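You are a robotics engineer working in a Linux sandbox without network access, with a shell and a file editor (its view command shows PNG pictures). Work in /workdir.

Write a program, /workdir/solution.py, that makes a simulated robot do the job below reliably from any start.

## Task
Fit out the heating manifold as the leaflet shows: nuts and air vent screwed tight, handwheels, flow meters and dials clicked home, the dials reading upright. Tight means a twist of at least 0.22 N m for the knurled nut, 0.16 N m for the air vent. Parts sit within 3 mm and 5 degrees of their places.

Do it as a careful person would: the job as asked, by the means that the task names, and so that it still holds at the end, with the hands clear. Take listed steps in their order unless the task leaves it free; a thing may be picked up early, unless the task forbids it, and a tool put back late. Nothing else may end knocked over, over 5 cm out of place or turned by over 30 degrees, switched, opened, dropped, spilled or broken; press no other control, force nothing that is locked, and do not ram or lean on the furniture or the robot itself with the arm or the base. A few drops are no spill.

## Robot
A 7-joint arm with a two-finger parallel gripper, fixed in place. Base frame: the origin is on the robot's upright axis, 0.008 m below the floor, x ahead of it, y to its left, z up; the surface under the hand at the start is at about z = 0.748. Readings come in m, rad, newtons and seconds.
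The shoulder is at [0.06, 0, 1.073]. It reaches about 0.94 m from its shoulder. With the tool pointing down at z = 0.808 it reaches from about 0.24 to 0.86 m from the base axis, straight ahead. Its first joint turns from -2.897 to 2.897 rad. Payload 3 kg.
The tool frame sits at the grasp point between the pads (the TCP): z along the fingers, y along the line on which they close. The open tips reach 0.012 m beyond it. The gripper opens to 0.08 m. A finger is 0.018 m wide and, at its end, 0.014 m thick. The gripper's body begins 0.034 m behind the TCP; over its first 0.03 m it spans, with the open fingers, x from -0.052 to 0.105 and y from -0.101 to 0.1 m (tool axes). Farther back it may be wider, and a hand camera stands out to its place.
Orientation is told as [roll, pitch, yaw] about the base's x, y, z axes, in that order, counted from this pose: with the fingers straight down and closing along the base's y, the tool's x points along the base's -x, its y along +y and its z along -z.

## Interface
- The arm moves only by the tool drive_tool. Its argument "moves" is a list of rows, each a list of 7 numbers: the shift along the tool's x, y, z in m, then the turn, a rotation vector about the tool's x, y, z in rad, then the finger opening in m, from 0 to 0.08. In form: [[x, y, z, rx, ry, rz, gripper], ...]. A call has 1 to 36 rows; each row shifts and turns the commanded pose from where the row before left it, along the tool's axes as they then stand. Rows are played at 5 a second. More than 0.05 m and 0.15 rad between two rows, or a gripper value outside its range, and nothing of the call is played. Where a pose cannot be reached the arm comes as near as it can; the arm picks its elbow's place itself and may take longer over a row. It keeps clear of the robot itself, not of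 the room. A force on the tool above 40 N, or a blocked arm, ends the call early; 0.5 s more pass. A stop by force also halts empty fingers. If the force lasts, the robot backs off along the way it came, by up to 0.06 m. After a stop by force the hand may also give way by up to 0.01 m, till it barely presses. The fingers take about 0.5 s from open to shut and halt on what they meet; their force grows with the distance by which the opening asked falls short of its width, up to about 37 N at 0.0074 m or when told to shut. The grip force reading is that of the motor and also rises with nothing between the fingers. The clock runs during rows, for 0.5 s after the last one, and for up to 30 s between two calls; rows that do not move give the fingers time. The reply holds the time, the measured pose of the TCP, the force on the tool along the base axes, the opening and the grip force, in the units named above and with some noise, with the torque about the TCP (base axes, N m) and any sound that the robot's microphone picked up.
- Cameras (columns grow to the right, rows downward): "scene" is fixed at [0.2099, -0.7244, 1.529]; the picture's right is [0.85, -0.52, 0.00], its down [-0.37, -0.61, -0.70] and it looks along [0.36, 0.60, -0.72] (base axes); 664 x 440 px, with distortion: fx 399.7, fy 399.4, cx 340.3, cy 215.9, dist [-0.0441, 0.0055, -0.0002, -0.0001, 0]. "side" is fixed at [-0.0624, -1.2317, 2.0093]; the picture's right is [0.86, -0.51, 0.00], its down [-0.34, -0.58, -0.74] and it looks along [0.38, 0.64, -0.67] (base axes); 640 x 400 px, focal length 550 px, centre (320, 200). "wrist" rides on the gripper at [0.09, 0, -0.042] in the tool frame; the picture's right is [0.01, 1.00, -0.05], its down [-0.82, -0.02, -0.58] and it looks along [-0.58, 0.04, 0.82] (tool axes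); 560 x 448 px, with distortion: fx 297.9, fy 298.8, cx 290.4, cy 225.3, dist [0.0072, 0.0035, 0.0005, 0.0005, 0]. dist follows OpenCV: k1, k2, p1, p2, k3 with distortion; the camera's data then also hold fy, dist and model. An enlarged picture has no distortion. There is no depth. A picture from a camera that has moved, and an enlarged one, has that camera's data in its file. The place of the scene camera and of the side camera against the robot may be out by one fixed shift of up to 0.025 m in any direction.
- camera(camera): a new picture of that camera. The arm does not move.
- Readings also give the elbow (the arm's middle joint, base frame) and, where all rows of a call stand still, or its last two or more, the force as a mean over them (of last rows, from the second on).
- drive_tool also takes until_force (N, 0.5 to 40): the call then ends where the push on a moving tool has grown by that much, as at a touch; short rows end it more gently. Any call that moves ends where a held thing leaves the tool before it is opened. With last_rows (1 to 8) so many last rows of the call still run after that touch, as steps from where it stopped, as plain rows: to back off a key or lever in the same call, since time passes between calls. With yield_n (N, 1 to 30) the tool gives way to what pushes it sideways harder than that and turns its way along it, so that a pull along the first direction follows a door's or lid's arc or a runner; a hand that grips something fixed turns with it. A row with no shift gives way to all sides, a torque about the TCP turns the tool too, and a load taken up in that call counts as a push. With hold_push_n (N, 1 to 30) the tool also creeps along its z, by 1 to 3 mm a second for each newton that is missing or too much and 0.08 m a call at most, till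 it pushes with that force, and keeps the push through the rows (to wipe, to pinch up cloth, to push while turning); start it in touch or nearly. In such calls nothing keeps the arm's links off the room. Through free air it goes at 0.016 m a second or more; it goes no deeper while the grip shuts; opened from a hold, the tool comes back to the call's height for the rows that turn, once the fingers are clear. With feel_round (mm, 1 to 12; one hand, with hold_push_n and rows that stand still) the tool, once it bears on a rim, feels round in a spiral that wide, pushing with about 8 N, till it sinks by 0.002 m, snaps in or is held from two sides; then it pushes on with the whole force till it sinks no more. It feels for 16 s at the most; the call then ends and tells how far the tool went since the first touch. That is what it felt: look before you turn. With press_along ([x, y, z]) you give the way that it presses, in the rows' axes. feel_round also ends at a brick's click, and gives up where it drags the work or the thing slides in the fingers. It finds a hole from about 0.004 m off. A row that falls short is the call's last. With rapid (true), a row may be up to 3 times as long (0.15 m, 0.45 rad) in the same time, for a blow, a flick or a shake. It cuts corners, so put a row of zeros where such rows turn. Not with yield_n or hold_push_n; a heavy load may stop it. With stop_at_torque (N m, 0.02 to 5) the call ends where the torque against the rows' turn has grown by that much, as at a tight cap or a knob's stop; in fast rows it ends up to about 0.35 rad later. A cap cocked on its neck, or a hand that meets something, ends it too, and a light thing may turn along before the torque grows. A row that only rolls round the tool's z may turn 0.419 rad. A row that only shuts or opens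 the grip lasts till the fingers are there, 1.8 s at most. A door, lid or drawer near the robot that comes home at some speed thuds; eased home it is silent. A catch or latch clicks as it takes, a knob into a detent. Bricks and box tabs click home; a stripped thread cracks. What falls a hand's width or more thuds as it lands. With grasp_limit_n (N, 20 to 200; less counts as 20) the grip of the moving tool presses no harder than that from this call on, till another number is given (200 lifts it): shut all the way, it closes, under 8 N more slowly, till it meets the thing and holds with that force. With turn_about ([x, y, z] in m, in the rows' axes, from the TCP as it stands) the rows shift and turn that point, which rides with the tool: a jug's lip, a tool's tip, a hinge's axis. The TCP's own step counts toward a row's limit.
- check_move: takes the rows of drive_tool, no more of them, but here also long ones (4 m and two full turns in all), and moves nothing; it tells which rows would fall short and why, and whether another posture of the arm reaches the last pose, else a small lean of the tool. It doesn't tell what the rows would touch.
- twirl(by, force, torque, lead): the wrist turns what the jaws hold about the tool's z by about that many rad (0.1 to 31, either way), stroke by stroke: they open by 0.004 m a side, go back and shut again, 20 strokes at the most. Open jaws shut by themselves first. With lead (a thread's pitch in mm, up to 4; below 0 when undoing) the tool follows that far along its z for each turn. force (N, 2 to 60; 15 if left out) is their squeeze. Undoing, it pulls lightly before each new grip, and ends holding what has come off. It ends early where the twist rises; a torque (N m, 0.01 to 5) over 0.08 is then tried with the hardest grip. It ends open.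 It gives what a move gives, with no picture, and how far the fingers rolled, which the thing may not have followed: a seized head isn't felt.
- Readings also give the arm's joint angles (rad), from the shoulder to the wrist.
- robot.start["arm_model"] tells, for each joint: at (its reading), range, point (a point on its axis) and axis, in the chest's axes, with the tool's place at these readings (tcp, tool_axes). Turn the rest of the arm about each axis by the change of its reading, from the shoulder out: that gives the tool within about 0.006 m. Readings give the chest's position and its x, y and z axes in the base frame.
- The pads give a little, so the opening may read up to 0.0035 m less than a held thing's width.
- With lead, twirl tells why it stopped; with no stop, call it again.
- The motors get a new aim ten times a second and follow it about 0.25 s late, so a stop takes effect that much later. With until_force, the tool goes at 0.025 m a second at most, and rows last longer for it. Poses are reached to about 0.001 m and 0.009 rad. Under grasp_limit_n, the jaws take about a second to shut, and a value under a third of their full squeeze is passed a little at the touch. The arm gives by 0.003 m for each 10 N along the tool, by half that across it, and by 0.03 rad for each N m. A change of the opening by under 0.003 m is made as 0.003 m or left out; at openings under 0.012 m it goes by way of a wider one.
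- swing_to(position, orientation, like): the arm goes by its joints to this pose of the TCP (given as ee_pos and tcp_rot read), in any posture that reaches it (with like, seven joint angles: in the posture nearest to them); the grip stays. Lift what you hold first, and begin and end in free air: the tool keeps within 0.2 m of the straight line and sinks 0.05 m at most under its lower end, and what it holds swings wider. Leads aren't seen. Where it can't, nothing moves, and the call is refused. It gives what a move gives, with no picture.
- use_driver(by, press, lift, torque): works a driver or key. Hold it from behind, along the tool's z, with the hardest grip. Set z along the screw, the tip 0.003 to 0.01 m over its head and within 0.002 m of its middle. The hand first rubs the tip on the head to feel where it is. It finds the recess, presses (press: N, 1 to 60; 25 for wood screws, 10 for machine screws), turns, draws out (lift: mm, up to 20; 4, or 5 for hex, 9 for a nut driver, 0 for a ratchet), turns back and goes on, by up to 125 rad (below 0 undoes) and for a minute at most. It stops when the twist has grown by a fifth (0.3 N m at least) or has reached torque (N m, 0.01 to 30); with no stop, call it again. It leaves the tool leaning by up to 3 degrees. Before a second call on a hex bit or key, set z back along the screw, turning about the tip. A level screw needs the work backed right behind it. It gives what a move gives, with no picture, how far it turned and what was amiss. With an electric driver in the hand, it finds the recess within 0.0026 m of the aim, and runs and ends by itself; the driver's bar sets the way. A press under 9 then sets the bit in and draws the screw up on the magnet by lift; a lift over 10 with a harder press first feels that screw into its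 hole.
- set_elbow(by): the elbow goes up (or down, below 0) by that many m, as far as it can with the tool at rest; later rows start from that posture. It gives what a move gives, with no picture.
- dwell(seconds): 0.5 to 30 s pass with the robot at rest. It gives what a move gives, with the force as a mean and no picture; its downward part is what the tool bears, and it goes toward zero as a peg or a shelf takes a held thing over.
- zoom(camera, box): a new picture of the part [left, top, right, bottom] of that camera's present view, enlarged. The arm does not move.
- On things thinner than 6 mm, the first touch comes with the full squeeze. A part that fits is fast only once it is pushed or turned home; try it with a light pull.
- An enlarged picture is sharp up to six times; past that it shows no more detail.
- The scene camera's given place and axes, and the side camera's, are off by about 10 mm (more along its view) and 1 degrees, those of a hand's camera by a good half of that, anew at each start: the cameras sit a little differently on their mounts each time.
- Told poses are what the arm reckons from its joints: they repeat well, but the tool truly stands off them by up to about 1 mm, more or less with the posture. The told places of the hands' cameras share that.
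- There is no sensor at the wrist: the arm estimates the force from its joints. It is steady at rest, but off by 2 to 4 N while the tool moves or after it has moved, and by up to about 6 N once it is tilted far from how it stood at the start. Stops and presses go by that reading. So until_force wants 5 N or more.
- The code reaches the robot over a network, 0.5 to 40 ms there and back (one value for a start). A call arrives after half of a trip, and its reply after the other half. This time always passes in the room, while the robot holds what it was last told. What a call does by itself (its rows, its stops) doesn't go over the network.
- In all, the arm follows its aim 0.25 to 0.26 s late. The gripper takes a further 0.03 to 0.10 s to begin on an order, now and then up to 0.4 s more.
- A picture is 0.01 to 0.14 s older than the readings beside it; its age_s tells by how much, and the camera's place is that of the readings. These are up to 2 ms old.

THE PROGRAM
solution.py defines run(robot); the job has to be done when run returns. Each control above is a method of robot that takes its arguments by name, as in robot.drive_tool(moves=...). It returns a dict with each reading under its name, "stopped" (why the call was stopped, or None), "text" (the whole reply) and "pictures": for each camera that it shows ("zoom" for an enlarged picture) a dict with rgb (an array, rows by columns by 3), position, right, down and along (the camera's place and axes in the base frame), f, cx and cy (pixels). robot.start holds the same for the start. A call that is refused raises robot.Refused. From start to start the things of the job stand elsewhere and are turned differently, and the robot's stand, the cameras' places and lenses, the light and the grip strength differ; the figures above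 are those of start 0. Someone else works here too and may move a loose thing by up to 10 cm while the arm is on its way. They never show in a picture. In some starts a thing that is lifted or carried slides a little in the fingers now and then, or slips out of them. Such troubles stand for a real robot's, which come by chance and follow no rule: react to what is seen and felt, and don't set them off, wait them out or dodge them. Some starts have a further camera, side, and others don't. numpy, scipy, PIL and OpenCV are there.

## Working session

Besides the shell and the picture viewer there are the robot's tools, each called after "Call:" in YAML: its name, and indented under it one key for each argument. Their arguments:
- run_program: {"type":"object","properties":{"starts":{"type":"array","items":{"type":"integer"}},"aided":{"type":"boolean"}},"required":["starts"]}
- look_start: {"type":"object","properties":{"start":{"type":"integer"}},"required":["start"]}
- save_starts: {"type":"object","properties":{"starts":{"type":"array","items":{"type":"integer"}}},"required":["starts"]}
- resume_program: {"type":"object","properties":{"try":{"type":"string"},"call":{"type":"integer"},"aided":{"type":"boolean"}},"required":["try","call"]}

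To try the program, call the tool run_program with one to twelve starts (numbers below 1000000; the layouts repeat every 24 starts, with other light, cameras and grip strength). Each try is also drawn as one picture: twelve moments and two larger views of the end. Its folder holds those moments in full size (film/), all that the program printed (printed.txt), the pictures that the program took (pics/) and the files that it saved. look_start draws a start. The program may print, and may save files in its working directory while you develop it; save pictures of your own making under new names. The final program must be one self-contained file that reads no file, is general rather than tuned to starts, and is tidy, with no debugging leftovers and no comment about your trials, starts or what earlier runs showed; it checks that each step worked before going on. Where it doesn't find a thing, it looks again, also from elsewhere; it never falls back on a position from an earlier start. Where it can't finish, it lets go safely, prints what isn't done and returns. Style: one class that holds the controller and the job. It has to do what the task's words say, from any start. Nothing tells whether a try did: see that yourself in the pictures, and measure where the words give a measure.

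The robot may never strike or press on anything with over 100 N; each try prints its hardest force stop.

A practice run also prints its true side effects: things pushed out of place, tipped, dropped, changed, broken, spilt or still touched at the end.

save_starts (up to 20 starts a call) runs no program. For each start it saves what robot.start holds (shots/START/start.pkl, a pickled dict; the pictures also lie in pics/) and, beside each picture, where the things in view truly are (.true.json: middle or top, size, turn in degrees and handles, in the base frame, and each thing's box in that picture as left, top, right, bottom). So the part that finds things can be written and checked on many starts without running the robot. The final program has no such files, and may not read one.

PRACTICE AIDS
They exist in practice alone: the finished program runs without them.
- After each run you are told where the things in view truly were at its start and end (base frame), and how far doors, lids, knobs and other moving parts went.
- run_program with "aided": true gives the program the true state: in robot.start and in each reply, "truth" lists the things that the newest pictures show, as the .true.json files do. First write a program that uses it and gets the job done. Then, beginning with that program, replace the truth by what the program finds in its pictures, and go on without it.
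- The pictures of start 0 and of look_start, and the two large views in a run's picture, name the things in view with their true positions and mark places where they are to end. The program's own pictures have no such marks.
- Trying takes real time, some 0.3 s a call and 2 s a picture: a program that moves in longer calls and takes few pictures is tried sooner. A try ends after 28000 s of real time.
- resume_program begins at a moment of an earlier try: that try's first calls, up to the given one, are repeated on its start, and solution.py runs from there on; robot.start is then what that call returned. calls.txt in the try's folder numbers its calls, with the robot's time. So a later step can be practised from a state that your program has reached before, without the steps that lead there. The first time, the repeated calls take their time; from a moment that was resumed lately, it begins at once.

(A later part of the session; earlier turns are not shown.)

```bash
cd /workdir && ls && wc -l src/* && cat src/a_head.py src/b_arm.py
```

```text
cal0.py
dev
exp
lm.py
mont.py
pics
prof.py
runs
shots
solution.py
src
start0
tmp
truth.py
vt.py
  348 src/a_head.py
  122 src/b_arm.py
  416 src/c_see.py
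  190 src/d_plan.py
  179 src/e_job.py
 1255 total
"""Fits out the heating manifold with a seven-joint arm, its gripper and its wrist camera.

The manifold serves as the target against which the wrist camera is calibrated. Loose parts are
found by matching their shapes to colours and edges, and grips are planned over a height map of
the bench. A part that cannot be taken the right way round is set down and taken again.

Shapes are given in millimetres at nominal size; places are in metres in the base frame.
"""
import functools
import itertools
from types import SimpleNamespace as Record

import cv2
import numpy as np
from scipy.optimize import least_squares
from scipy.spatial.transform import Rotation

MM = 0.001
X, Y, Z = np.eye(3)
DOWN = np.diag([-1.0, 1.0, -1.0])

# The arm: joint ranges and the links from shoulder to elbow, wrist and tool.
JOINT_RANGE = np.array([[-2.86, 2.86], [-1.72, 1.72], [-2.86, 2.86], [0.11, 3.03],
                        [-2.86, 2.86], [-0.57, 3.12], [-3.64, 2.07]])
SHOULDER = np.array([0.06, 0, 1.073])
UPPER_ARM = np.array([0.0825, 0, 0.316])
FOREARM = np.array([-0.0825, 0, 0.384])
WRIST_TO_TOOL = np.array([-0.088, 0, 0.207])
FINGERTIP = 0.012
WIDE_OPEN = 0.08

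# Boxes are (x0, x1, y0, y1, z0, z1). A finger's y counts outward from its pad.
FINGER = [(-9, 9, 0, 14, -6, 12), (-10, 10, 2, 21, -14, -6), (-10, 10, 4, 26, -34, -14)]
HAND = [(-19, 19, -101, 101, -60, -34), (-25, 25, -104, 104, -85, -60),
        (-32, 32, -104, 104, -126, -85), (-52, -30, -16, 16, -83, -47),
        (76, 96, -15, 15, -70, -41), (96, 110, -15, 15, -70, -52), (30, 80, -8, 8, -95, -60),
        (-45, 45, -50, 90, -200, -110)]

# The manifold: x runs along the bars, y away from the labels, z up from the bench.
FRONT, REAR = -40, 40
CIRCUITS = (-60, 0, 60)
DIAL_X, VENT_X, LABEL_Y, RIM = -122, 122, -86, 75
SOCKETS = np.array([(x, y, 0.0) for y in (REAR, FRONT) for x in (DIAL_X, *CIRCUITS)])
MANIFOLD = ([(-176, 176, -100, 76, 0, 8), (114, 130, 32, 48, 61, 71)]
            + [(x - 10, x + 10, -62, 62, 8, 31) for x in (-90, 90)]
            + [(-166, 156, y - 15, y + 15, 31, 61) for y in (FRONT, REAR)]
            + [(x - 12, x + 12, y - 12, y + 12, 61, RIM) for x, y, _ in SOCKETS]
            + [(x - 9, x + 9, y - 33, y - 15, 37, 55) for x in CIRCUITS for y in (FRONT, REAR)])

# Materials: mean and spread of (brightness, redness, blueness), as logarithms against the bench.
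BENCH, SHADOW, BRASS, STEM, WOOD, LIGHT, GREY, DARK, RED, BLUE, GREEN, YELLOW = range(12)
MATERIALS = np.float32([
    [(0.00, 0.00, 0.00), (0.12, 0.022, 0.028)], [(-0.40, -0.01, -0.02), (0.35, 0.026, 0.035)],
    [(0.20, 0.25, -0.38), (0.42, 0.09, 0.18)], [(-0.35, 0.23, -0.36), (0.60, 0.11, 0.22)],
    [(0.35, 0.27, -0.23), (0.45, 0.08, 0.13)], [(0.60, 0.13, 0.05), (0.32, 0.06, 0.08)],
    [(-0.05, 0.13, 0.03), (0.35, 0.11, 0.07)], [(-1.10, 0.11, 0.03), (0.55, 0.07, 0.08)],
    [(-0.25, 0.95, -0.16), (0.42, 0.28, 0.32)], [(-0.10, -0.32, 0.55), (0.55, 0.14, 0.16)],
    [(-0.10, -0.32, -0.37), (0.55, 0.11, 0.15)], [(0.30, 0.23, -0.65), (0.45, 0.09, 0.18)]])
WHEEL_COLOURS = {'blue handwheel': BLUE, 'green handwheel': GREEN, 'yellow handwheel': YELLOW}

# Flat faces are (corner, first side, second side, material); the first one is the best seen.
MANIFOLD_FACES = [((-176, -100, 8), (352, 0, 0), (0, 30, 0), LIGHT),
                  ((-176, -130, 0), (352, 0, 0), (0, 25, 0), BENCH),
                  ((-144, -55, 61), (288, 0, 0), (0, 30, 0), BRASS),
                  ((-144, 25, 61), (288, 0, 0), (0, 30, 0), BRASS)]
LEAFLET_FACES = [((-210, -96, 2), (420, 0, 0), (0, 190, 263), LIGHT),
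                 ((-210, -96, 0), (420, 0, 0), (0, 193, 0), LIGHT)]
BLOCK_FACES = [[((-100, -w / 2, h), (200, 0, 0), (0, w, 0), WOOD),
                ((-100, -w / 2, 0), (200, 0, 0), (0, 0, h), WOOD),
                ((-100, w / 2, 0), (0, 0, h), (200, 0, 0), WOOD),
                ((100, -w / 2, 0), (0, w, 0), (0, 0, h), WOOD),
                ((-100, -w / 2, 0), (0, 0, h), (0, w, 0), WOOD)] for w, h in ((50, 18), (18, 50))]

# Round things, from the foot up: (radius, height, material of the stretch that follows).
PROFILES = {
    'socket': [(0, 63, BRASS), (12, 63, BRASS), (12, 75.2, BRASS), (8.2, 74.5, STEM),
               (0, 74.5, STEM)],
    'stud': [(0, 63, BRASS), (8, 63, BRASS), (8, 70.5, BRASS), (0, 70.5, BRASS)],
    'valve insert': [(0, 0, BRASS), (7.8, 0, STEM), (7.8, 15, BRASS), (10.5, 15, BRASS),
                     (10.5, 19, BRASS), (6, 19, LIGHT), (6, 35, LIGHT), (3, 35, LIGHT),
                     (3, 46, LIGHT), (0, 46, LIGHT)],
    'knurled nut': [(0, 13, DARK), (6.8, 13, GREY), (12.5, 13, GREY), (12.5, 0, LIGHT),
                    (16, 0, GREY), (16, 15, LIGHT), (6.8, 15, DARK), (0, 15, DARK)],
    'air vent': [(0, 0, STEM), (9, 0, BRASS), (13, 0, BRASS), (13, 12.5, BRASS),
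                 (16, 14.5, BRASS), (16, 46, BRASS), (13, 48, BRASS), (5, 48, DARK),
                 (5, 55.5, DARK), (0, 55.5, DARK)],
    'flow meter': [(0, 0, BRASS), (7.8, 0, STEM), (7.8, 16, RED), (12, 16, RED), (12, 27, RED),
                   (7.5, 27, GREY), (7.5, 56, GREY), (0, 56, GREY)],
    **{name: [(0, 0, DARK), (4, 0, paint), (17, 0, paint), (17, 19, paint), (15, 22, paint),
              (0, 22, paint)] for name, paint in WHEEL_COLOURS.items()},
    **{name: [(0, 0, BRASS), (7.8, 0, STEM), (7.8, 14, STEM), (10.5, 14, STEM), (10.5, 22, case),
              (22, 22, case), (22, 37, case), (19.5, 39.5, LIGHT), (0, 39.5, LIGHT)]
       for name, case in (('pressure gauge', DARK), ('thermometer', LIGHT))}}
DIALS = ('pressure gauge', 'thermometer')
NEEDLE_FROM_UP = np.radians(125)

# rests: tilts in degrees in which a part can lie, the likeliest first.
# holds: (radius, lower end, upper end) of a band to grip, and the height of the tool on it.
# meet, entered, home: the foot's height where it meets its seat, is surely in it, and ends.
KINDS = {
    'valve insert': Record(rests=(0, 80, 105), holds=[(6, 19, 35, 35.5)],
                           seat='socket', meet=RIM, entered=65, home=60, fixing='loose'),
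    'knurled nut': Record(rests=(0, 90, 180), holds=[(16, 0, 15, 8), (16, 0, 15, 20)],
                          seat=None, meet=106, entered=74, home=68, fixing='thread', twist=0.32),
    'air vent': Record(rests=(90, 0), holds=[(16, 15, 46, 40), (16, 15, 46, 28)],
                       seat='stud', meet=70.5, entered=68, home=60, fixing='thread', twist=0.26),
    'flow meter': Record(rests=(99, 0), holds=[(7.5, 27, 56, 44), (7.5, 27, 56, 53),
                                               (12, 16, 27, 22)],
                         seat='socket', meet=RIM, entered=69, home=59, fixing='click'),
    **{name: Record(rests=(0, 90, 180), holds=[(17, 0, 19, 12), (17, 0, 19, 22)], seat=None,
                    meet=106, entered=103, home=96, fixing='click') for name in WHEEL_COLOURS},
    **{name: Record(rests=(0, 58, 90, 180), holds=[(22, 22, 37, 34)], seat='socket',
                    meet=RIM, entered=69, home=61, fixing='click') for name in DIALS}}

# The height map: cell size, half its width, and the margins by which obstacles are grown.
CELL, MAP_REACH = 0.0015, 0.75
MARGINS = (0, 0.0015, 0.0045, 0.009, 0.018)
TRAVEL_HEIGHT = 0.155


def unit(vector):
    return vector / np.maximum(np.linalg.norm(vector, axis=-1, keepdims=True), 1e-9)


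def heading(vector):
    return np.arctan2(vector[1], vector[0])


def turn(axis, angle):
    """Rotation matrices about the x, y or z axis (0, 1, 2) for any array of angles."""
    angle = np.asarray(angle, float)
    i, j = (axis + 1) % 3, (axis + 2) % 3
    matrix = np.zeros(angle.shape + (3, 3))
    matrix[..., axis, axis] = 1
    matrix[..., i, i] = matrix[..., j, j] = np.cos(angle)
    matrix[..., j, i], matrix[..., i, j] = np.sin(angle), -np.sin(angle)
    return matrix


def rotation(vector):
    return Rotation.from_rotvec(vector).as_matrix()


def angle_between(axes, other):
    return np.arccos(np.clip(((axes * other).sum() - 1) / 2, -1, 1))


def rotated(points, matrices):
    return points @ np.swapaxes(matrices, -1, -2)


def box_corners(box, margin=0):
    return np.array(list(itertools.product(*(np.reshape(box, (3, 2)) + [-margin, margin]))))


def box_points(boxes, spacing):
    """Points on the surfaces of boxes."""
    points = []
    for box in boxes:
        ends = np.reshape(box, (3, 2))
        ticks = [np.linspace(a, b, int(np.ceil((b - a) / spacing)) + 1) for a, b in ends]
        for axis in range(3):
            grid = np.meshgrid(*ticks[:axis], ends[axis], *ticks[axis + 1:])
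            points.append(np.stack(grid, -1).reshape(-1, 3))
    return np.unique(np.concatenate(points), axis=0)


def search(score, guess, span, count, rounds=7):
    """The best parameters within guess +- span and their score, by ever closer sampling."""
    random = np.random.default_rng(0)
    best, span = np.array([guess], float), np.array(span, float)
    for index in range(rounds):
        size = max(count // 4, 50) if index else count
        trials = best[random.integers(len(best), size=size)]
        trials = np.r_[best, trials + random.uniform(-1, 1, trials.shape) * span]
        scores = np.concatenate([score(trials[i:i + 500]) for i in range(0, len(trials), 500)])
        best = trials[np.argsort(-scores)[:max(3, size // 60)]]
        span = span * (0.55 if index else 0.28)
    return best[0], scores.max()


def forward(joints):
    """The tool's place and axes, the elbow and the wrist for one posture or many."""
    q = np.asarray(joints, float).T
    upper = turn(2, q[0]) @ turn(1, q[1]) @ turn(2, q[2])
    fore = upper @ turn(1, q[3])
    hand = fore @ turn(2, q[4]) @ turn(1, q[5])
    elbow = SHOULDER + upper @ UPPER_ARM
    wrist = elbow + fore @ FOREARM
    return wrist + hand @ WRIST_TO_TOOL, hand @ turn(2, q[6]), elbow, wrist


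def inverse(position, axes):
    """Postures that reach a tool pose, solved in closed form for a fan of last-joint angles."""
    reach = axes.T @ (position - SHOULDER)
    fan = np.array([0.05, 0.1, 0.2, 0.35, 0.5, 0.7, 0.95, 1.25])
    fan = np.r_[0, fan, -fan, np.pi / 2]
    q7 = np.tile(np.r_[fan, fan + np.pi] - heading(reach), 2)
    span = turn(2, q7) @ reach - WRIST_TO_TOOL
    upper, fore = np.linalg.norm(UPPER_ARM), np.linalg.norm(FOREARM)
    with np.errstate(invalid='ignore'):
        q4 = (np.arccos(((span ** 2).sum(1) - upper ** 2 - fore ** 2) / (2 * upper * fore))
              + np.arccos(unit(UPPER_ARM) @ unit(FOREARM)))
        arm = turn(1, -q4) @ UPPER_ARM + FOREARM
        sine = -span[:, 1] / arm[:, 0]
        cosine = np.repeat([1, -1], len(q7) // 2) * np.sqrt(1 - sine ** 2)
    q5 = np.arctan2(sine, cosine)
    q6 = np.arctan2(arm[:, 0] * cosine, arm[:, 2]) - np.arctan2(span[:, 0], span[:, 2])
    ball = axes @ turn(2, -q7) @ turn(1, -q6) @ turn(2, -q5) @ turn(1, -q4)
    postures = np.concatenate([
        np.c_[np.arctan2(sign * ball[:, 1, 2], sign * ball[:, 0, 2]),
              sign * np.arccos(np.clip(ball[:, 2, 2], -1, 1)),
              np.arctan2(sign * ball[:, 2, 1], -sign * ball[:, 2, 0]), q4, q5, q6, q7]
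        for sign in (1, -1)])
    low, high = JOINT_RANGE.T
    postures = (postures - low) % (2 * np.pi) + low
    return postures[((postures > low + 0.08) & (postures < high - 0.08)).all(1)]


def middle_of(kind):
    """The height of a round part's centre of volume above its foot."""
    radius, height, _ = np.array(PROFILES[kind]).T
    slices = np.diff(height) * (radius[1:] + radius[:-1]) ** 2
    return slices @ (height[1:] + height[:-1]) / 2 / slices.sum()


@functools.cache
def skin(kind):
    """Points spiralling over a round part, their normals scaled by area, and their materials."""
    radius, height, material = np.array(PROFILES[kind]).T
    ends = np.r_[0, np.cumsum(np.hypot(np.diff(radius), np.diff(height)))]
    way = np.arange(0.01, ends[-1], 0.02)
    stretch, r = np.searchsorted(ends, way) - 1, np.interp(way, ends, radius)[:, None]
    outward = turn(2, np.arange(len(way)) * np.pi * (3 - 5 ** 0.5))[:, :, 0]
    normals = unit(outward * np.diff(height)[stretch, None] - Z * np.diff(radius)[stretch, None])
    points = outward * r + Z * np.interp(way, ends, height)[:, None]
    return points, normals * r * 2 * np.pi * 0.02, material[stretch].astype(int)


def visible(kind, points, eye):
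    """Which points of a round part are not hidden from the eye by the part itself."""
    section = np.zeros((400, 150), np.uint8)
    cv2.fillPoly(section, [np.int32(np.array(PROFILES[kind])[:, :2] * 5 + [0, 5])], 1)
    rays = points[:, None] + unit(eye - points)[:, None] * np.arange(1.5, 50, 1.5)[:, None]
    rows = np.clip(rays[..., 2] * 5 + 5, 0, 399).astype(int)
    columns = np.minimum(np.hypot(rays[..., 0], rays[..., 1]) * 5 + 2, 149).astype(int)
    return ~section[rows, columns].any(1)


@functools.cache
def patches(kind):
    """Points, materials and seen areas of a round part, for every ten degrees off its axis."""
    points, normals, materials = skin(kind)
    sights = []
    for direction in turn(1, np.radians(np.arange(0, 181, 10)))[:, :, 2]:
        area = np.cumsum(np.maximum(normals @ direction, 0))
        picked = np.searchsorted(area, (np.arange(120) + 0.5) / 120 * area[-1])
        seen = visible(kind, points[picked], 300 * direction)
        sights.append((points[picked], materials[picked], seen * area[-1] / 120))
    return [np.array(column) for column in zip(*sights)]


def facing(foot, axis, eye):
    """A round part's frame with z along its axis and x towards the eye."""
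    side = unit(np.cross(axis, eye - foot))
    return np.stack(np.broadcast_arrays(np.cross(side, axis), side, axis), -1)


def project(view, points):
    local = (points - view.eye) @ (view.axes @ view.lens.T)
    return local[..., :2] / np.maximum(local[..., 2:], MM)


def unproject(view, pixels, height):
    """Where the rays through pixels meet a level plane."""
    rays = np.insert(pixels, 2, 1, -1) @ np.linalg.inv(view.axes @ view.lens.T)
    return view.eye + rays * (height - view.eye[2]) / np.minimum(rays[..., 2:], -0.01)


def in_picture(view, points):
    pixels = project(view, points)
    return ((pixels > 5) & (pixels < np.array(view.rgb.shape[1::-1]) - 5)).all(-1)


def sample(view, image, points):
    """An image's values at a two-dimensional array of points in space."""
    return cv2.remap(image, np.float32(project(view, points)), None, cv2.INTER_LINEAR)


def odds_at(view, points, materials):
    pixels = np.clip(project(view, points) + 0.5, 0, np.array(view.rgb.shape[1::-1]) - 1)
    return view.odds[pixels[..., 1].astype(int), pixels[..., 0].astype(int), materials]


def silhouette(view, solids):
    """The pixels covered by convex solids, each given by points that span it."""
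    mask = np.zeros(view.rgb.shape[:2], np.uint8)
    for points in solids:
        depth = (points - view.eye) @ view.axes[:, 2] - 0.005
        cuts = [(points[i] * depth[j] - points[j] * depth[i]) / (depth[j] - depth[i])
                for i in np.flatnonzero(depth < 0) for j in np.flatnonzero(depth > 0)]
        if (depth > 0).any():
            pixels = project(view, np.vstack([points[depth > 0], *cuts]))
            cv2.fillConvexPoly(mask, cv2.convexHull(np.int32(pixels + 0.5)), 1)
    return mask > 0


def edge_map(rgb, blur):
    """The colour gradient's structure tensor, evened out for local contrast and grain."""
    image = cv2.GaussianBlur(np.log(np.float32(rgb) + 40), (0, 0), blur)
    dx, dy = (cv2.Scharr(image, -1, order, 1 - order, scale=1 / 32) for order in (1, 0))
    tensor = np.dstack([(dx * dx).sum(2), (dx * dy).sum(2), (dy * dy).sum(2)])
    energy = tensor[..., 0] + tensor[..., 2]
    around = cv2.GaussianBlur(energy, (0, 0), 3 * blur) + 8 * np.median(energy) + 1e-5
    return tensor / around[..., None]


def edge_match(view, points, tangents):
    """A function that tells how well slightly moved copies of these edges lie on seen ones."""
    along = unit(project(view, points + tangents * MM) - project(view, points))
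    across = np.c_[along[:, 1] ** 2, -2 * along[:, 0] * along[:, 1], along[:, 0] ** 2]
    across *= in_picture(view, points)[:, None]
    count = max(across.any(1).sum(), len(points) / 4)

    def match(copies, coarse=False):
        tensor = sample(view, view.edges[coarse], copies)
        return np.sqrt(np.maximum((tensor * across).sum(-1), 0)).sum(-1) / count
    return match


def against_bench(rgb, bench):
    """Brightness, redness and blueness of each pixel against the bench's own colour there."""
    tone = np.log(cv2.GaussianBlur(np.float32(rgb), (0, 0), 0.8) + 8)
    tone = tone @ np.float32([[1 / 3, 1, 0], [1 / 3, -1, -1], [1 / 3, 0, 1]])
    y, x = np.float32(np.indices(bench.shape)) / 300 - 1
    basis = np.dstack([x ** i * y ** j for i in range(3) for j in range(3 - i)])
    step = bench.sum() // 5000 + 1
    terms, tones = basis[bench][::step], tone[bench][::step]
    trials = tones[::len(tones) // 60 + 1]
    votes = (np.linalg.norm((tones - trials[:, None]) / [4, 1, 1], axis=2) < 0.05).sum(1)
    usual, shading = trials[votes.argmax()], np.zeros((6, 3), np.float32)
    for _ in range(4):
        alike = np.linalg.norm((tones - usual - terms @ shading) / [4, 1, 1], axis=1) < 0.07
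        normal = terms[alike].T @ terms[alike] + 5 * np.eye(6, dtype=np.float32)
        shading = np.linalg.solve(normal, terms[alike].T @ (tones[alike] - usual))
    return tone - usual - basis @ shading


class ManifoldFitter:
    """The controller and the job. A step that does not work raises RuntimeError."""

    def __init__(self, robot):
        self.robot = robot
        self.finger_points = box_points(FINGER, 4.6) * MM
        self.hand_points = box_points(HAND, 10) * MM
        self.mount = np.zeros(6)                    # error of the wrist camera's told pose
        self.origin = np.array([0, 0, 0.748])       # the manifold's foot, at bench height
        self.frame, self.scale = np.eye(3), MM      # its axes; metres per nominal millimetre
        self.fixtures, self.blocks = [], []         # convex solids on the bench
        self.parts, self.fitted, self.seats = [], [], {}
        self.heights, self.spots = None, []
        self.held, self.jaws, self.sounds = None, WIDE_OPEN, ''
        self.aim = np.zeros(3), DOWN                # the pose that the arm was last told to hold
        self.read(robot.start)
        wrist = robot.start['pictures']['wrist']
        self.camera = np.array([wrist['position'] - self.position, wrist['along']]) @ self.axes

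    # ---- Moving the arm

    def read(self, reply):
        """Takes in the readings of a reply and notices when the held part has gone."""
        self.position = np.array(reply['ee_pos'], float)
        self.axes = Rotation.from_euler('xyz', reply['tcp_rot']).as_matrix() @ DOWN
        self.joints = np.array(reply['joint angles'], float)
        self.opening = reply['opening']
        self.sounds += str(reply.get('heard', ''))
        # Friction keeps the tool a little off its aim; any more means that the aim was reset.
        position, axes = self.aim
        self.aim = (np.where(np.abs(position - self.position) < 0.001, position, self.position),
                    axes if angle_between(axes, self.axes) < 0.015 else self.axes)
        if self.held and self.opening < 0.003:
            kind, self.held = self.held.kind, None
            raise RuntimeError(f'the {kind} slipped out of the fingers')
        return reply

    def move(self, position, axes=None, speed=0.15, rest=2, **options):
        """Drives the tool along a straight line; tells whether it was stopped on the way."""
        start, frame = self.aim
        axes = frame if axes is None else axes
        shift, twist = (position - start) @ frame, Rotation.from_matrix(frame.T @ axes).as_rotvec()
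        count = max(np.linalg.norm(shift) / (0.2 * speed), np.linalg.norm(twist) / 0.12)
        count = int(np.clip(np.ceil(count), 1, 36 - rest))
        rows, shifted, turned = [], np.zeros(3), np.zeros(3)
        for share in np.arange(1, count + 1) / count:
            # Rows are played to four decimals, so each makes up for the rounding before it.
            step = np.round(rotation(turned).T @ (shift * share - shifted), 4)
            spin = np.round(twist * share - turned, 4)
            shifted, turned = shifted + rotation(turned) @ step, turned + spin
            rows.append([*step.tolist(), *spin.tolist(), self.jaws])
        rows += [[0] * 6 + [self.jaws]] * rest
        self.aim = position, axes
        return bool(self.read(self.robot.drive_tool(moves=rows, **options))['stopped'])

    def go(self, position, axes=None, speed=0.15, within=0.003):
        """Moves through free air and corrects until the tool reads as being there."""
        for _ in range(3):
            if self.move(position, axes, speed):
                raise RuntimeError('the arm was stopped on its way')
            if np.linalg.norm(position - self.position) < within:
                return
        if np.linalg.norm(position - self.position) > within + 0.003:
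            raise RuntimeError('the arm fell short of a pose')

    def feel_down(self, position, force=8, speed=0.012):
        """Moves gently until something is touched; tells whether it was."""
        return self.move(position, speed=speed, rest=0, until_force=force)

    def set_jaws(self, opening):
        self.jaws = float(np.clip(opening, 0, WIDE_OPEN))
        self.read(self.robot.drive_tool(moves=[[0] * 6 + [self.jaws]] * 2))

    def overhead(self, position, axes):
        """The place above a pose from which the hand and its load pass over everything."""
        hang = max(0.04, -(self.hand_points @ axes[2]).min())
        return np.r_[position[:2], max(position[2], self.origin[2] + TRAVEL_HEIGHT + hang)]

    def rise(self):
        target = self.overhead(self.position, self.axes)
        if target[2] > self.position[2] + 0.005:
            self.go(target, speed=0.12, within=0.02)

    def swing(self, posture):
        """Goes to a posture by the joints, by way of drawn-in postures if the way is not free."""
        def drawn_in(share):
            joints = self.joints + (posture - self.joints) * share
            return np.array([heading(forward(joints)[0]), -0.1, 0, 2.3, 0, 0.9, joints[6]])

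        for shares in ((), (0.5,), (0,), (1,), (0, 1)):
            route = [self.joints, *map(drawn_in, shares), posture]
            if all(itertools.starmap(self.way_is_free, zip(route, route[1:]))):
                break
        for joints in route[1:]:
            position, axes = forward(joints)[:2]
            angles = Rotation.from_matrix(axes @ DOWN).as_euler('xyz')
            reply = self.robot.swing_to(position=position.tolist(), orientation=angles.tolist(),
                                        like=joints.tolist())
            self.aim = position, axes
            if self.read(reply)['stopped']:
                raise RuntimeError('the arm was stopped in a swing')

    def way_is_free(self, start, end):
        places, axes = forward(np.linspace(start, end, 30))[:2]
        stray = np.linalg.norm(places - np.linspace(places[0], places[-1], 30), axis=1).max()
        if stray > 0.17 or places[:, 2].min() < min(places[0, 2], places[-1, 2]) - 0.03:
            return False
        points = np.r_[self.hand_points, box_points([(-40, 40, -55, 55, 0, 45)], 20) * MM]
        swept = (rotated(points, axes) + places[:, None]).reshape(-1, 3)
        return self.room(swept) == len(MARGINS)

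    def visit(self, position, yaw, pitch=0.0):
        """Swings to a viewpoint, turned as near to the yaw as the arm can, and looks."""
        for change in (0, 0.3, -0.3, 0.7, -0.7, 1.3, -1.3):
            axes = turn(2, yaw + change) @ turn(1, pitch) @ DOWN
            reach = self.reach(position, axes, from_above=False)
            if reach:
                self.swing(reach.posture)
                self.set_jaws(self.jaws if self.held else WIDE_OPEN)
                break
        return self.look()
```

```bash
cd /workdir && cat src/c_see.py
```

```text
    # ---- Pictures

    def look(self):
        return self.view_of(self.robot.camera(camera='wrist')['pictures']['wrist'])

    def view_of(self, picture):
        """A picture freed of distortion, with its camera's pose and its edges."""
        lens = np.array([[picture['f'], 0, picture['cx'] - 0.5],
                         [0, picture.get('fy', picture['f']), picture['cy'] - 0.5], [0, 0, 1]])
        maps = cv2.initUndistortRectifyMap(lens, np.float64(picture.get('dist', np.zeros(5))),
                                           None, lens, picture['rgb'].shape[1::-1], cv2.CV_32FC1)
        rgb = cv2.remap(picture['rgb'], *maps, cv2.INTER_CUBIC, borderMode=cv2.BORDER_REPLICATE)
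        axes = Rotation.from_matrix(np.c_[picture['right'], picture['down'], picture['along']])
        fingers = [(box_corners(box, 2) * MM + Y * self.opening / 2) * [1, side, 1]
                   for box in FINGER for side in (1, -1)]
        view = Record(rgb=rgb, lens=lens, told=(np.array(picture['position']), axes.as_matrix()),
                      edges=[edge_map(rgb, blur) for blur in (0.8, 2)],
                      fingers=[self.position + finger @ self.axes.T for finger in fingers])
        return self.remount(view)

    def remount(self, view):
        """Corrects a view's pose by what is known of the camera's mount."""
        eye, axes = view.told
        view.eye, view.axes = eye + axes @ self.mount[:3], axes @ rotation(self.mount[3:])
        return view

    def classify(self, view, centre):
        """Gives each pixel its log odds for each material; none where known things show."""
        known = silhouette(view, view.fingers + self.fixtures + self.blocks
                           + [self.body(part) for part in self.fitted])
        known = cv2.dilate(np.uint8(known), np.ones((7, 7))) > 0
        pixels = np.dstack(np.indices(known.shape)[::-1])
        near = np.linalg.norm(unproject(view, pixels, centre[2]) - centre, axis=2) < 0.3
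        bench = near & ~known if (near & ~known).sum() > 3000 else ~known
        tone = against_bench(view.rgb, bench)
        odds = np.dstack([-0.5 * (((tone - mean) / spread) ** 2).sum(2) - np.log(spread.prod())
                          for mean, spread in MATERIALS])
        bare = np.maximum(odds[..., BENCH], odds[..., SHADOW])
        floor = np.where(odds[..., BENCH] > 5, np.float32(-4), np.float32(-2))
        odds = np.maximum(odds - np.maximum(bare, -0.5)[..., None], floor[..., None])
        odds[..., BENCH] = odds[..., SHADOW] = np.clip(bare - 3, -4, 3)
        odds[known] = odds[[0, -1]] = odds[:, [0, -1]] = 0
        view.odds = odds
        return view

    @staticmethod
    def drop_surroundings(view):
        """Takes the odds from all that runs out of the picture: floor, walls, other benches."""
        things = np.uint8(view.odds[..., BRASS:].max(2) > 0)
        _, labels = cv2.connectedComponents(cv2.erode(things, np.ones((5, 5))))
        outer = np.setdiff1d(np.r_[labels[[4, -5]].ravel(), labels[:, [4, -5]].ravel()], 0)
        view.odds[cv2.dilate(np.uint8(np.isin(labels, outer)), np.ones((9, 9))) > 0] = 0

    def blob(self, view, mask, size):
        """The pixel round which a mask is densest over a size in metres, and how dense."""
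        blur = size * view.lens[0, 0] / (view.eye[2] - self.origin[2])
        _, density, _, pixel = cv2.minMaxLoc(cv2.GaussianBlur(np.float32(mask), (0, 0), blur))
        return density, np.array(pixel)

    @staticmethod
    def explain(views, solid):
        """Takes the odds from the pixels that a newly found thing accounts for."""
        for view in views:
            view.odds[cv2.dilate(np.uint8(silhouette(view, [solid])), np.ones((7, 7))) > 0] = 0

    def match_faces(self, views, faces, guess, span):
        """Finds (x, y, yaw, scale) of a flat-faced thing by colour, then by its first face."""
        corner, first, second, materials = map(np.array, zip(*faces))
        shares = (0.5 + np.arange(800)[:, None] * [0.7548777, 0.5698403]) % 1
        sides, normals = np.stack([first, second], 1), np.cross(first, second)
        points = corner[:, None] + shares @ sides
        corners = (corner[:, None] + [(0, 0), (1, 0), (1, 1), (0, 1)] @ sides).reshape(-1, 3)

        def placed(poses, shape):
            feet = np.insert(poses[:, :2], 2, self.origin[2], 1)
            return rotated(shape, turn(2, poses[:, 2])) * poses[:, 3, None, None] + feet[:, None]

        def evidence(poses, count=None):
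            places = placed(poses, points[:, :count].reshape(-1, 3))
            total, places = 0, places.reshape(len(poses), len(faces), -1, 3)
            outward = rotated(normals, turn(2, poses[:, 2]))[..., None]
            for view in views:
                area = np.maximum(unit(view.eye - places) @ outward, 0)[..., 0]
                total = total + (area * odds_at(view, places, materials[:, None])).mean(2).sum(1)
            return total * (poses[:, 3] / MM) ** 2

        pose, _ = search(lambda poses: evidence(poses, 100), guess, span, 3000, rounds=5)
        pose, weight = search(evidence, pose, np.minimum(span, [0.02, 0.02, 0.08, 0.08 * MM]), 300)
        rim = np.linspace(corners[:4], corners[[1, 2, 3, 0]], 40).reshape(-1, 3)
        along = np.tile(unit(corners[[1, 2, 3, 0]] - corners[:4]), (40, 1)) @ turn(2, pose[2]).T
        matches = [edge_match(view, placed(pose[None], rim)[0], along) for view in views]
        pose, _ = search(lambda poses: sum(match(placed(poses, rim)) for match in matches),
                         pose, np.minimum(span, [0.003, 0.003, 0.02, 0.015 * MM]), 500)
        return Record(pose=pose, evidence=weight, solid=placed(pose[None], corners)[0])

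    def body(self, part, every=25):
        """Points on the surface of a part where it is now."""
        frame = facing(part.foot, part.axis, SHOULDER)
        return part.foot + skin(part.kind)[0][::every] @ frame.T * self.scale

    def outline(self, view, kind, foot, axis):
        """Points and tangents of the edges that a round thing shows in a view."""
        frame = facing(foot, axis, view.eye)
        eye = (view.eye - foot) @ frame / self.scale
        points, tangents = [], []
        for (last_radius, last_height, _), (radius, height, _) in itertools.pairwise(
                PROFILES[kind] if kind in KINDS else PROFILES[kind][1:]):
            ring = turn(2, np.linspace(0, 2 * np.pi, int(5 * radius), endpoint=False))
            points.append(ring[:, :, 0] * radius + Z * height)
            tangents.append(ring[:, :, 1])
            if radius == last_radius < eye[0]:
                levels = np.arange(last_height + 0.6, height, 1.2 / unit(eye)[0])[:, None]
                for side in turn(2, np.arccos(radius / eye[0]) * np.array([1, -1]))[:, :, 0]:
                    points.append(side * radius + Z * levels)
                    tangents.append(Z * np.ones_like(levels))
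        points, tangents = np.concatenate(points), np.concatenate(tangents)
        seen = visible(kind, points, eye)
        return foot + points[seen] @ frame.T * self.scale, tangents[seen] @ frame.T

    def centre_on_edges(self, view, kind, foot, span):
        """Shifts an upright round thing sideways onto its edges; gives its foot and the match."""
        points, tangents = self.outline(view, kind, foot, Z)
        match = edge_match(view, points, tangents)
        shift, score = search(lambda shifts: match(points + shifts[:, None]),
                              np.zeros(3), [span, span, 0], 150)
        return foot + shift, score * in_picture(view, points).all()

    def colour_evidence(self, views, kind, feet, axes):
        """For poses of a part: its odds summed over its seen area in mm2, and that area."""
        evidence = area = 0
        for view in views:
            slant = np.degrees(np.arccos(np.clip((unit(view.eye - feet) * axes).sum(1), -1, 1)))
            points, materials, areas = (table[np.int32(slant / 10 + 0.5)]
                                        for table in patches(kind))
            places = feet[:, None] + rotated(points, facing(feet, axes, view.eye)) * self.scale
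            odds = odds_at(view, places, materials)
            evidence, area = evidence + (odds * areas).sum(1), area + ((odds != 0) * areas).sum(1)
        return evidence, area

    def resting(self, kind, tilt, poses):
        """Feet and axes of a part that rests on the bench, its middle at (x, y, heading)."""
        radius, height, _ = np.array(PROFILES[kind]).T
        lean = np.radians(tilt)
        axes = turn(2, poses[:, 2]) @ [np.sin(lean), 0, np.cos(lean)]
        level = self.origin[2] + (radius * np.sin(lean) - height * np.cos(lean)).max() * self.scale
        feet = poses[:, :2] - axes[:, :2] * middle_of(kind) * self.scale
        return np.insert(feet, 2, level, 1), axes

    def match_colours(self, views, kind, tilt, guess, span):
        def evidence(poses):
            return self.colour_evidence(views, kind, *self.resting(kind, tilt, poses))[0]

        pose, weight = search(evidence, guess, span, 150 if tilt % 180 else 50, rounds=4)
        return Record(kind=kind, tilt=tilt, pose=pose,
                      evidence=weight * (1 if tilt == KINDS[kind].rests[0] else 0.85))

    def match_edges(self, views, part, span=0.002):
        """A copy of a resting part with its pose refined, rated by its edges and its colours."""
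        (foot,), (axis,) = self.resting(part.kind, part.tilt, part.pose[None])
        pivot = np.r_[part.pose[:2], 0]
        outlines = [self.outline(view, part.kind, foot, axis) for view in views]
        matches = [(edge_match(view, *outline), outline[0] - pivot)
                   for view, outline in zip(views, outlines)]

        def score(changes):
            shifts = (pivot + changes * [1, 1, 0])[:, None]
            return np.mean([match(rotated(points, turn(2, changes[:, 2])) + shifts)
                            for match, points in matches], 0)

        swivel = 50 * span if part.tilt % 180 else 0
        change, edges = search(score, np.zeros(3), [span, span, swivel], int(75 * (span / MM) ** 2))
        feet, axes = self.resting(part.kind, part.tilt, (part.pose + change)[None])
        (evidence,), (area,) = self.colour_evidence(views, part.kind, feet, axes)
        return Record(kind=part.kind, tilt=part.tilt, pose=part.pose + change, foot=feet[0],
                      axis=axes[0], evidence=part.evidence, edges=edges,
                      colours=evidence / (area + 50))

    def identify(self, views, view, pixel):
        """The part and resting pose that best explain what shows round a pixel."""
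        trials = []
        for kind in KINDS:
            for tilt in KINDS[kind].rests:
                (foot,), (axis,) = self.resting(kind, tilt, np.zeros((1, 3)))
                x, y, _ = unproject(view, pixel, foot[2] + axis[2] * middle_of(kind) * self.scale)
                trials += [self.match_colours(views, kind, tilt, [x, y, yaw], [0.012, 0.012, 1.5])
                           for yaw in ((0, np.pi) if tilt % 180 else (0,))]
        trials.sort(key=lambda part: -part.evidence)
        return max((self.match_edges(views, part) for part in trials[:4]),
                   key=lambda part: part.evidence * part.edges)

    def credible(self, part):
        """Whether a match is good enough, and clear of the things that are known to be there."""
        own, *others = (cv2.convexHull(np.float32(solid[:, :2] / MM)) for solid in
                        [*map(self.body, [part] + self.parts), *self.fixtures, *self.blocks])
        overlap = sum(max(cv2.intersectConvexConvex(own, other)[0], 0) for other in others)
        return (part.evidence > 400 and part.colours > 1.5 and part.edges > 0.5
                and overlap < 0.35 * cv2.contourArea(own))

    def find_parts(self, views, centre, reach):
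        """Adds to the loose parts all others that the views show within reach of a point."""
        for view in views:
            pixels = np.dstack(np.indices(view.rgb.shape[:2])[::-1])
            ground = unproject(view, pixels, self.origin[2] + 0.015)
            untried = np.linalg.norm((ground - centre)[..., :2], axis=2) < reach
            for _ in range(25):
                density, pixel = self.blob(view, untried & (view.odds[..., BRASS:].max(2) > 2),
                                           0.007)
                if density < 0.25:
                    break
                spot = ground[pixel[1], pixel[0]]
                untried &= np.linalg.norm(ground - spot, axis=2) > 0.015
                near = [other for other in views if other is view or in_picture(other, spot)]
                part = self.identify(near, view, pixel)
                if self.credible(part):
                    self.parts.append(part)
                    self.explain(views, self.body(part))

    # ---- Finding the manifold and the things round it

    def find_manifold(self):
        """Spots the manifold in any picture and returns a view of it from above."""
        given = (self.view_of(picture) for picture in self.robot.start['pictures'].values())
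        swept = (self.visit(turn(2, yaw) @ [0.45, 0, self.origin[2] + 0.36], yaw)
                 for yaw in (0, 0.7, -0.7))
        for view in itertools.chain(given, swept):
            centre = unproject(view, view.lens[:2, 2], self.origin[2])
            found = self.match_faces([self.classify(view, centre)], MANIFOLD_FACES,
                                     [*centre[:2], heading(centre) - np.pi / 2, MM],
                                     [0.22, 0.22, 0.6, 0])
            x, y, yaw, _ = found.pose
            if found.evidence < 20000 or not 0.4 < np.hypot(x, y) < 0.85:
                continue
            centre = np.array([x, y, self.origin[2]])
            view = self.visit(centre + 0.33 * Z, yaw - np.pi / 2, 0.6)
            found = self.match_faces([self.classify(view, centre)], MANIFOLD_FACES, found.pose,
                                     [0.08, 0.08, 0.1, 0.1 * MM])
            if found.evidence > 60000:
                self.origin[:2], self.scale = found.pose[:2], found.pose[3]
                self.frame = turn(2, found.pose[2])
                return view
        raise RuntimeError('the manifold was not found')

    def on_manifold(self, points):
        return self.origin + np.asarray(points) @ self.frame.T * self.scale

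    def sight_sockets(self, view):
        """Which sockets a view shows, and the pixels of the middles of their rims."""
        feet = self.on_manifold(SOCKETS)
        points, tangents = (np.concatenate(column)[::3] for column in
                            zip(*(self.outline(view, 'socket', foot, Z) for foot in feet)))
        match = edge_match(view, points, tangents)

        def moved(changes, shape):
            turned = rotated(shape - self.origin, turn(2, changes[:, 3]))
            return turned + self.origin + changes[:, None, :3]

        change, _ = search(lambda changes: match(moved(changes, points), coarse=True),
                           np.zeros(4), [0.018, 0.018, 0.025, 0.02], 6000)
        change, _ = search(lambda changes: match(moved(changes, points)),
                           change, [0.002, 0.002, 0.004, 0.01], 600)
        feet, scores = map(np.array, zip(*(self.centre_on_edges(view, 'socket', foot, 0.0015)
                                           for foot in moved(change[None], feet)[0])))
        rims = project(view, feet + RIM * self.scale * Z)
        return Record(told=view.told, lens=view.lens, sockets=SOCKETS[scores > 0.7],
                      pixels=rims[scores > 0.7])

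    def adjust(self, sightings, bench, doubt):
        """Solves for the manifold's pose and size and the camera's mount; gives pixel errors."""
        prior = np.r_[self.origin[:2], bench, heading(self.frame[:, 0]), 1, np.zeros(6)]
        spread = np.array([1, 1, doubt, 1, 0.1, 0.005, 0.005, 0.012, 0.01, 0.01, 0.01])

        def errors(state):
            self.origin, self.frame = state[:3].copy(), turn(2, state[3])
            self.scale, self.mount = state[4] * MM, state[5:].copy()
            return np.concatenate([project(self.remount(seen),
                                           self.on_manifold(seen.sockets + RIM * Z)) - seen.pixels
                                   for seen in sightings]).ravel()

        best = least_squares(lambda state: np.r_[errors(state) / 0.7, (state - prior) / spread],
                             prior, loss='soft_l1', x_scale=spread)
        return errors(best.x)

    def calibrate(self, overview):
        """Looks at the sockets from all round until the views agree on them."""
        sightings, bench = [self.sight_sockets(overview)], self.origin[2]
        stations = [(0, 0.14, np.pi), (0, 0.14, 1.6), (-0.05, 0.22, 0), (0, 0.14, -1.3),
                    (0, 0.14, 0), (0, 0.18, 0.8), (0, 0.18, 2.4), (-0.03, 0.18, -0.6)]
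        self.adjust(sightings, bench, 0.01)
        for offset, height, yaw in stations:
            view = self.visit(self.origin + self.frame @ [0, offset, height],
                              heading(self.frame[:, 1]) + yaw)
            sightings.append(self.sight_sockets(view))
            errors = self.adjust(sightings, bench, 0.01)
            count = sightings[-1].pixels.size
            if count < 8 or np.median(np.abs(errors[-count:])) > 1.5:
                sightings.pop()
                self.adjust(sightings, bench, 0.01)
            if len(sightings) == 6:
                return sightings
        raise RuntimeError('the views of the manifold do not agree')

    def touch_bench(self):
        """The height of the bench, felt with the fingertips on a free spot."""
        spot, axes = self.spots[0], turn(2, heading(self.frame[:, 1])) @ DOWN
        self.jaws = 0.02
        self.go(np.r_[spot[:2], self.position[2]], axes, within=0.01)
        self.go(spot + (FINGERTIP + 0.03) * Z, within=0.01)
        if not self.feel_down(spot + (FINGERTIP - 0.008) * Z, force=6, speed=0.008):
            raise RuntimeError('the bench is not where it was seen')
        self.read(self.robot.dwell(seconds=0.5))
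        return self.position[2] - FINGERTIP

    def survey(self, attempt=0):
        """Looks over the bench from above and finds all loose things; each attempt elsewhere."""
        self.rise()
        shift = [(0, 0), (0.07, -0.05), (-0.07, 0.04)][attempt % 3]
        views = []
        for station in [(0, 0), (-0.33, 0), (-0.28, -0.16), (0.28, -0.16), (0.33, 0)]:
            position = self.origin + self.frame @ [*np.add(station, shift), 0.33]
            yaw = heading(self.frame[:, 1] + unit(position * [1, 1, 0])) + np.pi
            views.append(self.visit(position, yaw, 0.6))
        self.take_stock(views)

    def take_stock(self, views):
        """Finds the leaflet, the wooden blocks and the parts in views from above."""
        self.blocks, self.parts = [], []
        for view in views:
            self.classify(view, (self.origin + np.r_[view.eye[:2], self.origin[2]]) / 2)
        if len(self.fixtures) == len(MANIFOLD):
            guess = [*self.on_manifold([0, 300, 0])[:2], heading(self.frame[:, 0]), MM]
            leaflet = self.match_faces(views, LEAFLET_FACES, guess, [0.15, 0.15, 0.25, 0.07 * MM])
            self.fixtures.append(leaflet.solid)
            self.explain(views, leaflet.solid)
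        for view in views:
            self.drop_surroundings(view)
        for view in views * 2:
            density, pixel = self.blob(view, view.odds[..., WOOD] > 2, 0.04)
            if density > 0.12:
                guess = [*unproject(view, pixel, self.origin[2] + 0.02)[:2], 0, self.scale]
                block = max((self.match_faces(views, faces, guess, [0.04, 0.04, np.pi / 2, 0])
                             for faces in BLOCK_FACES), key=lambda found: found.evidence)
                if block.evidence > 12000:
                    self.blocks.append(block.solid)
                    self.explain(views, block.solid)
        self.find_parts(views, self.origin, 0.68)
        self.map_obstacles()

    def read_labels(self, view):
        """The handwheels in the order of the colours of the circuits' labels."""
        label = box_points([(-20, 20, LABEL_Y - 7, LABEL_Y + 7, 8, 8)], 1)

        def agreement(order):
            return sum((odds_at(view, self.on_manifold(label + x * X), WHEEL_COLOURS[name]) > 0)
                       .sum() for x, name in zip(CIRCUITS, order))
        return max(itertools.permutations(WHEEL_COLOURS), key=agreement)

    def read_dial(self, view, dial):
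        """The direction of the top of a standing dial's scale, from its red needle at zero."""
        hub = dial.foot + PROFILES[dial.kind][-1][1] * self.scale * Z
        size = np.array(view.rgb.shape[1::-1])
        middle = np.clip(project(view, hub), size / 7, size * 6 / 7)
        box = np.int32(np.r_[middle - size / 7, middle + size / 7]).tolist()
        close = self.view_of(self.robot.zoom(camera='wrist', box=box)['pictures']['zoom'])
        redness = np.log(np.float32(close.rgb) + 20) @ np.float32([1, -0.5, -0.5])
        redness = cv2.GaussianBlur(redness, (0, 0), 2)
        needle = np.arange(3, 14, 0.25)[:, None] * X

        def score(lines):
            points = rotated(needle + lines[:, 1, None, None] * Y, turn(2, lines[:, 0]))
            return sample(close, redness, hub + points * self.scale).mean(1)

        (angle, _), peak = search(score, [0, 0], [np.pi, 1], 1500, rounds=10)
        if peak < score(np.array([[angle + 2, 0]]))[0] + 0.08:
            raise RuntimeError(f'the needle of the {dial.kind} was not seen')
        return turn(2, angle - NEEDLE_FROM_UP) @ X


    def inspect(self, target):
        """Looks closely at a part and its neighbours; returns the part as it is now seen."""
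        view = self.classify(self.look(), target.foot)
        known, self.parts = self.parts, []
        for part in sorted(known, key=lambda part: np.linalg.norm(part.foot - view.eye)):
            near = np.linalg.norm(part.foot - target.foot) < 0.12
            if part is target or near and in_picture(view, self.body(part)).all():
                again = self.match_edges([view], part, span=0.004)
                if again.edges > 0.6 and again.colours >= 0:
                    part = again
                elif part is target or again.colours < -1:
                    continue
            self.parts.append(part)
            self.explain([view], self.body(part))
        self.find_parts([view], target.foot, 0.1)
        for part in self.parts:
            if part.kind == target.kind and np.linalg.norm(part.pose[:2] - target.pose[:2]) < 0.02:
                if part.kind in DIALS and part.tilt == 0:
                    part.up = self.read_dial(view, part)
                return part
        raise RuntimeError(f'the {target.kind} is no longer where it was seen')

    def find_in_hand(self, view, grip):
        """Refines where a part sits between the fingers; tells how well its edges match there."""
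        points, tangents = self.outline(view, grip.kind, self.position + self.axes @ grip.foot,
                                        self.axes @ grip.axis)
        free = sample(view, np.uint8(silhouette(view, view.fingers)), points[None])[0] == 0
        match = edge_match(view, points[free], tangents[free])
        shape = (points[free] - self.position) @ self.axes
        ways = np.array([np.cross(Y, grip.axes[2]), Y, grip.axes[2]])

        def score(changes):
            moved = rotated(shape, turn(1, changes[:, 3])) + (changes[:, :3] @ ways)[:, None]
            return match(self.position + moved @ self.axes.T)

        change, edges = search(score, np.zeros(4), [0.002, 0.001, 0, 0], 400)
        grip.foot = turn(1, change[3]) @ grip.foot + change[:3] @ ways
        grip.axis = turn(1, change[3]) @ grip.axis
        return edges
```

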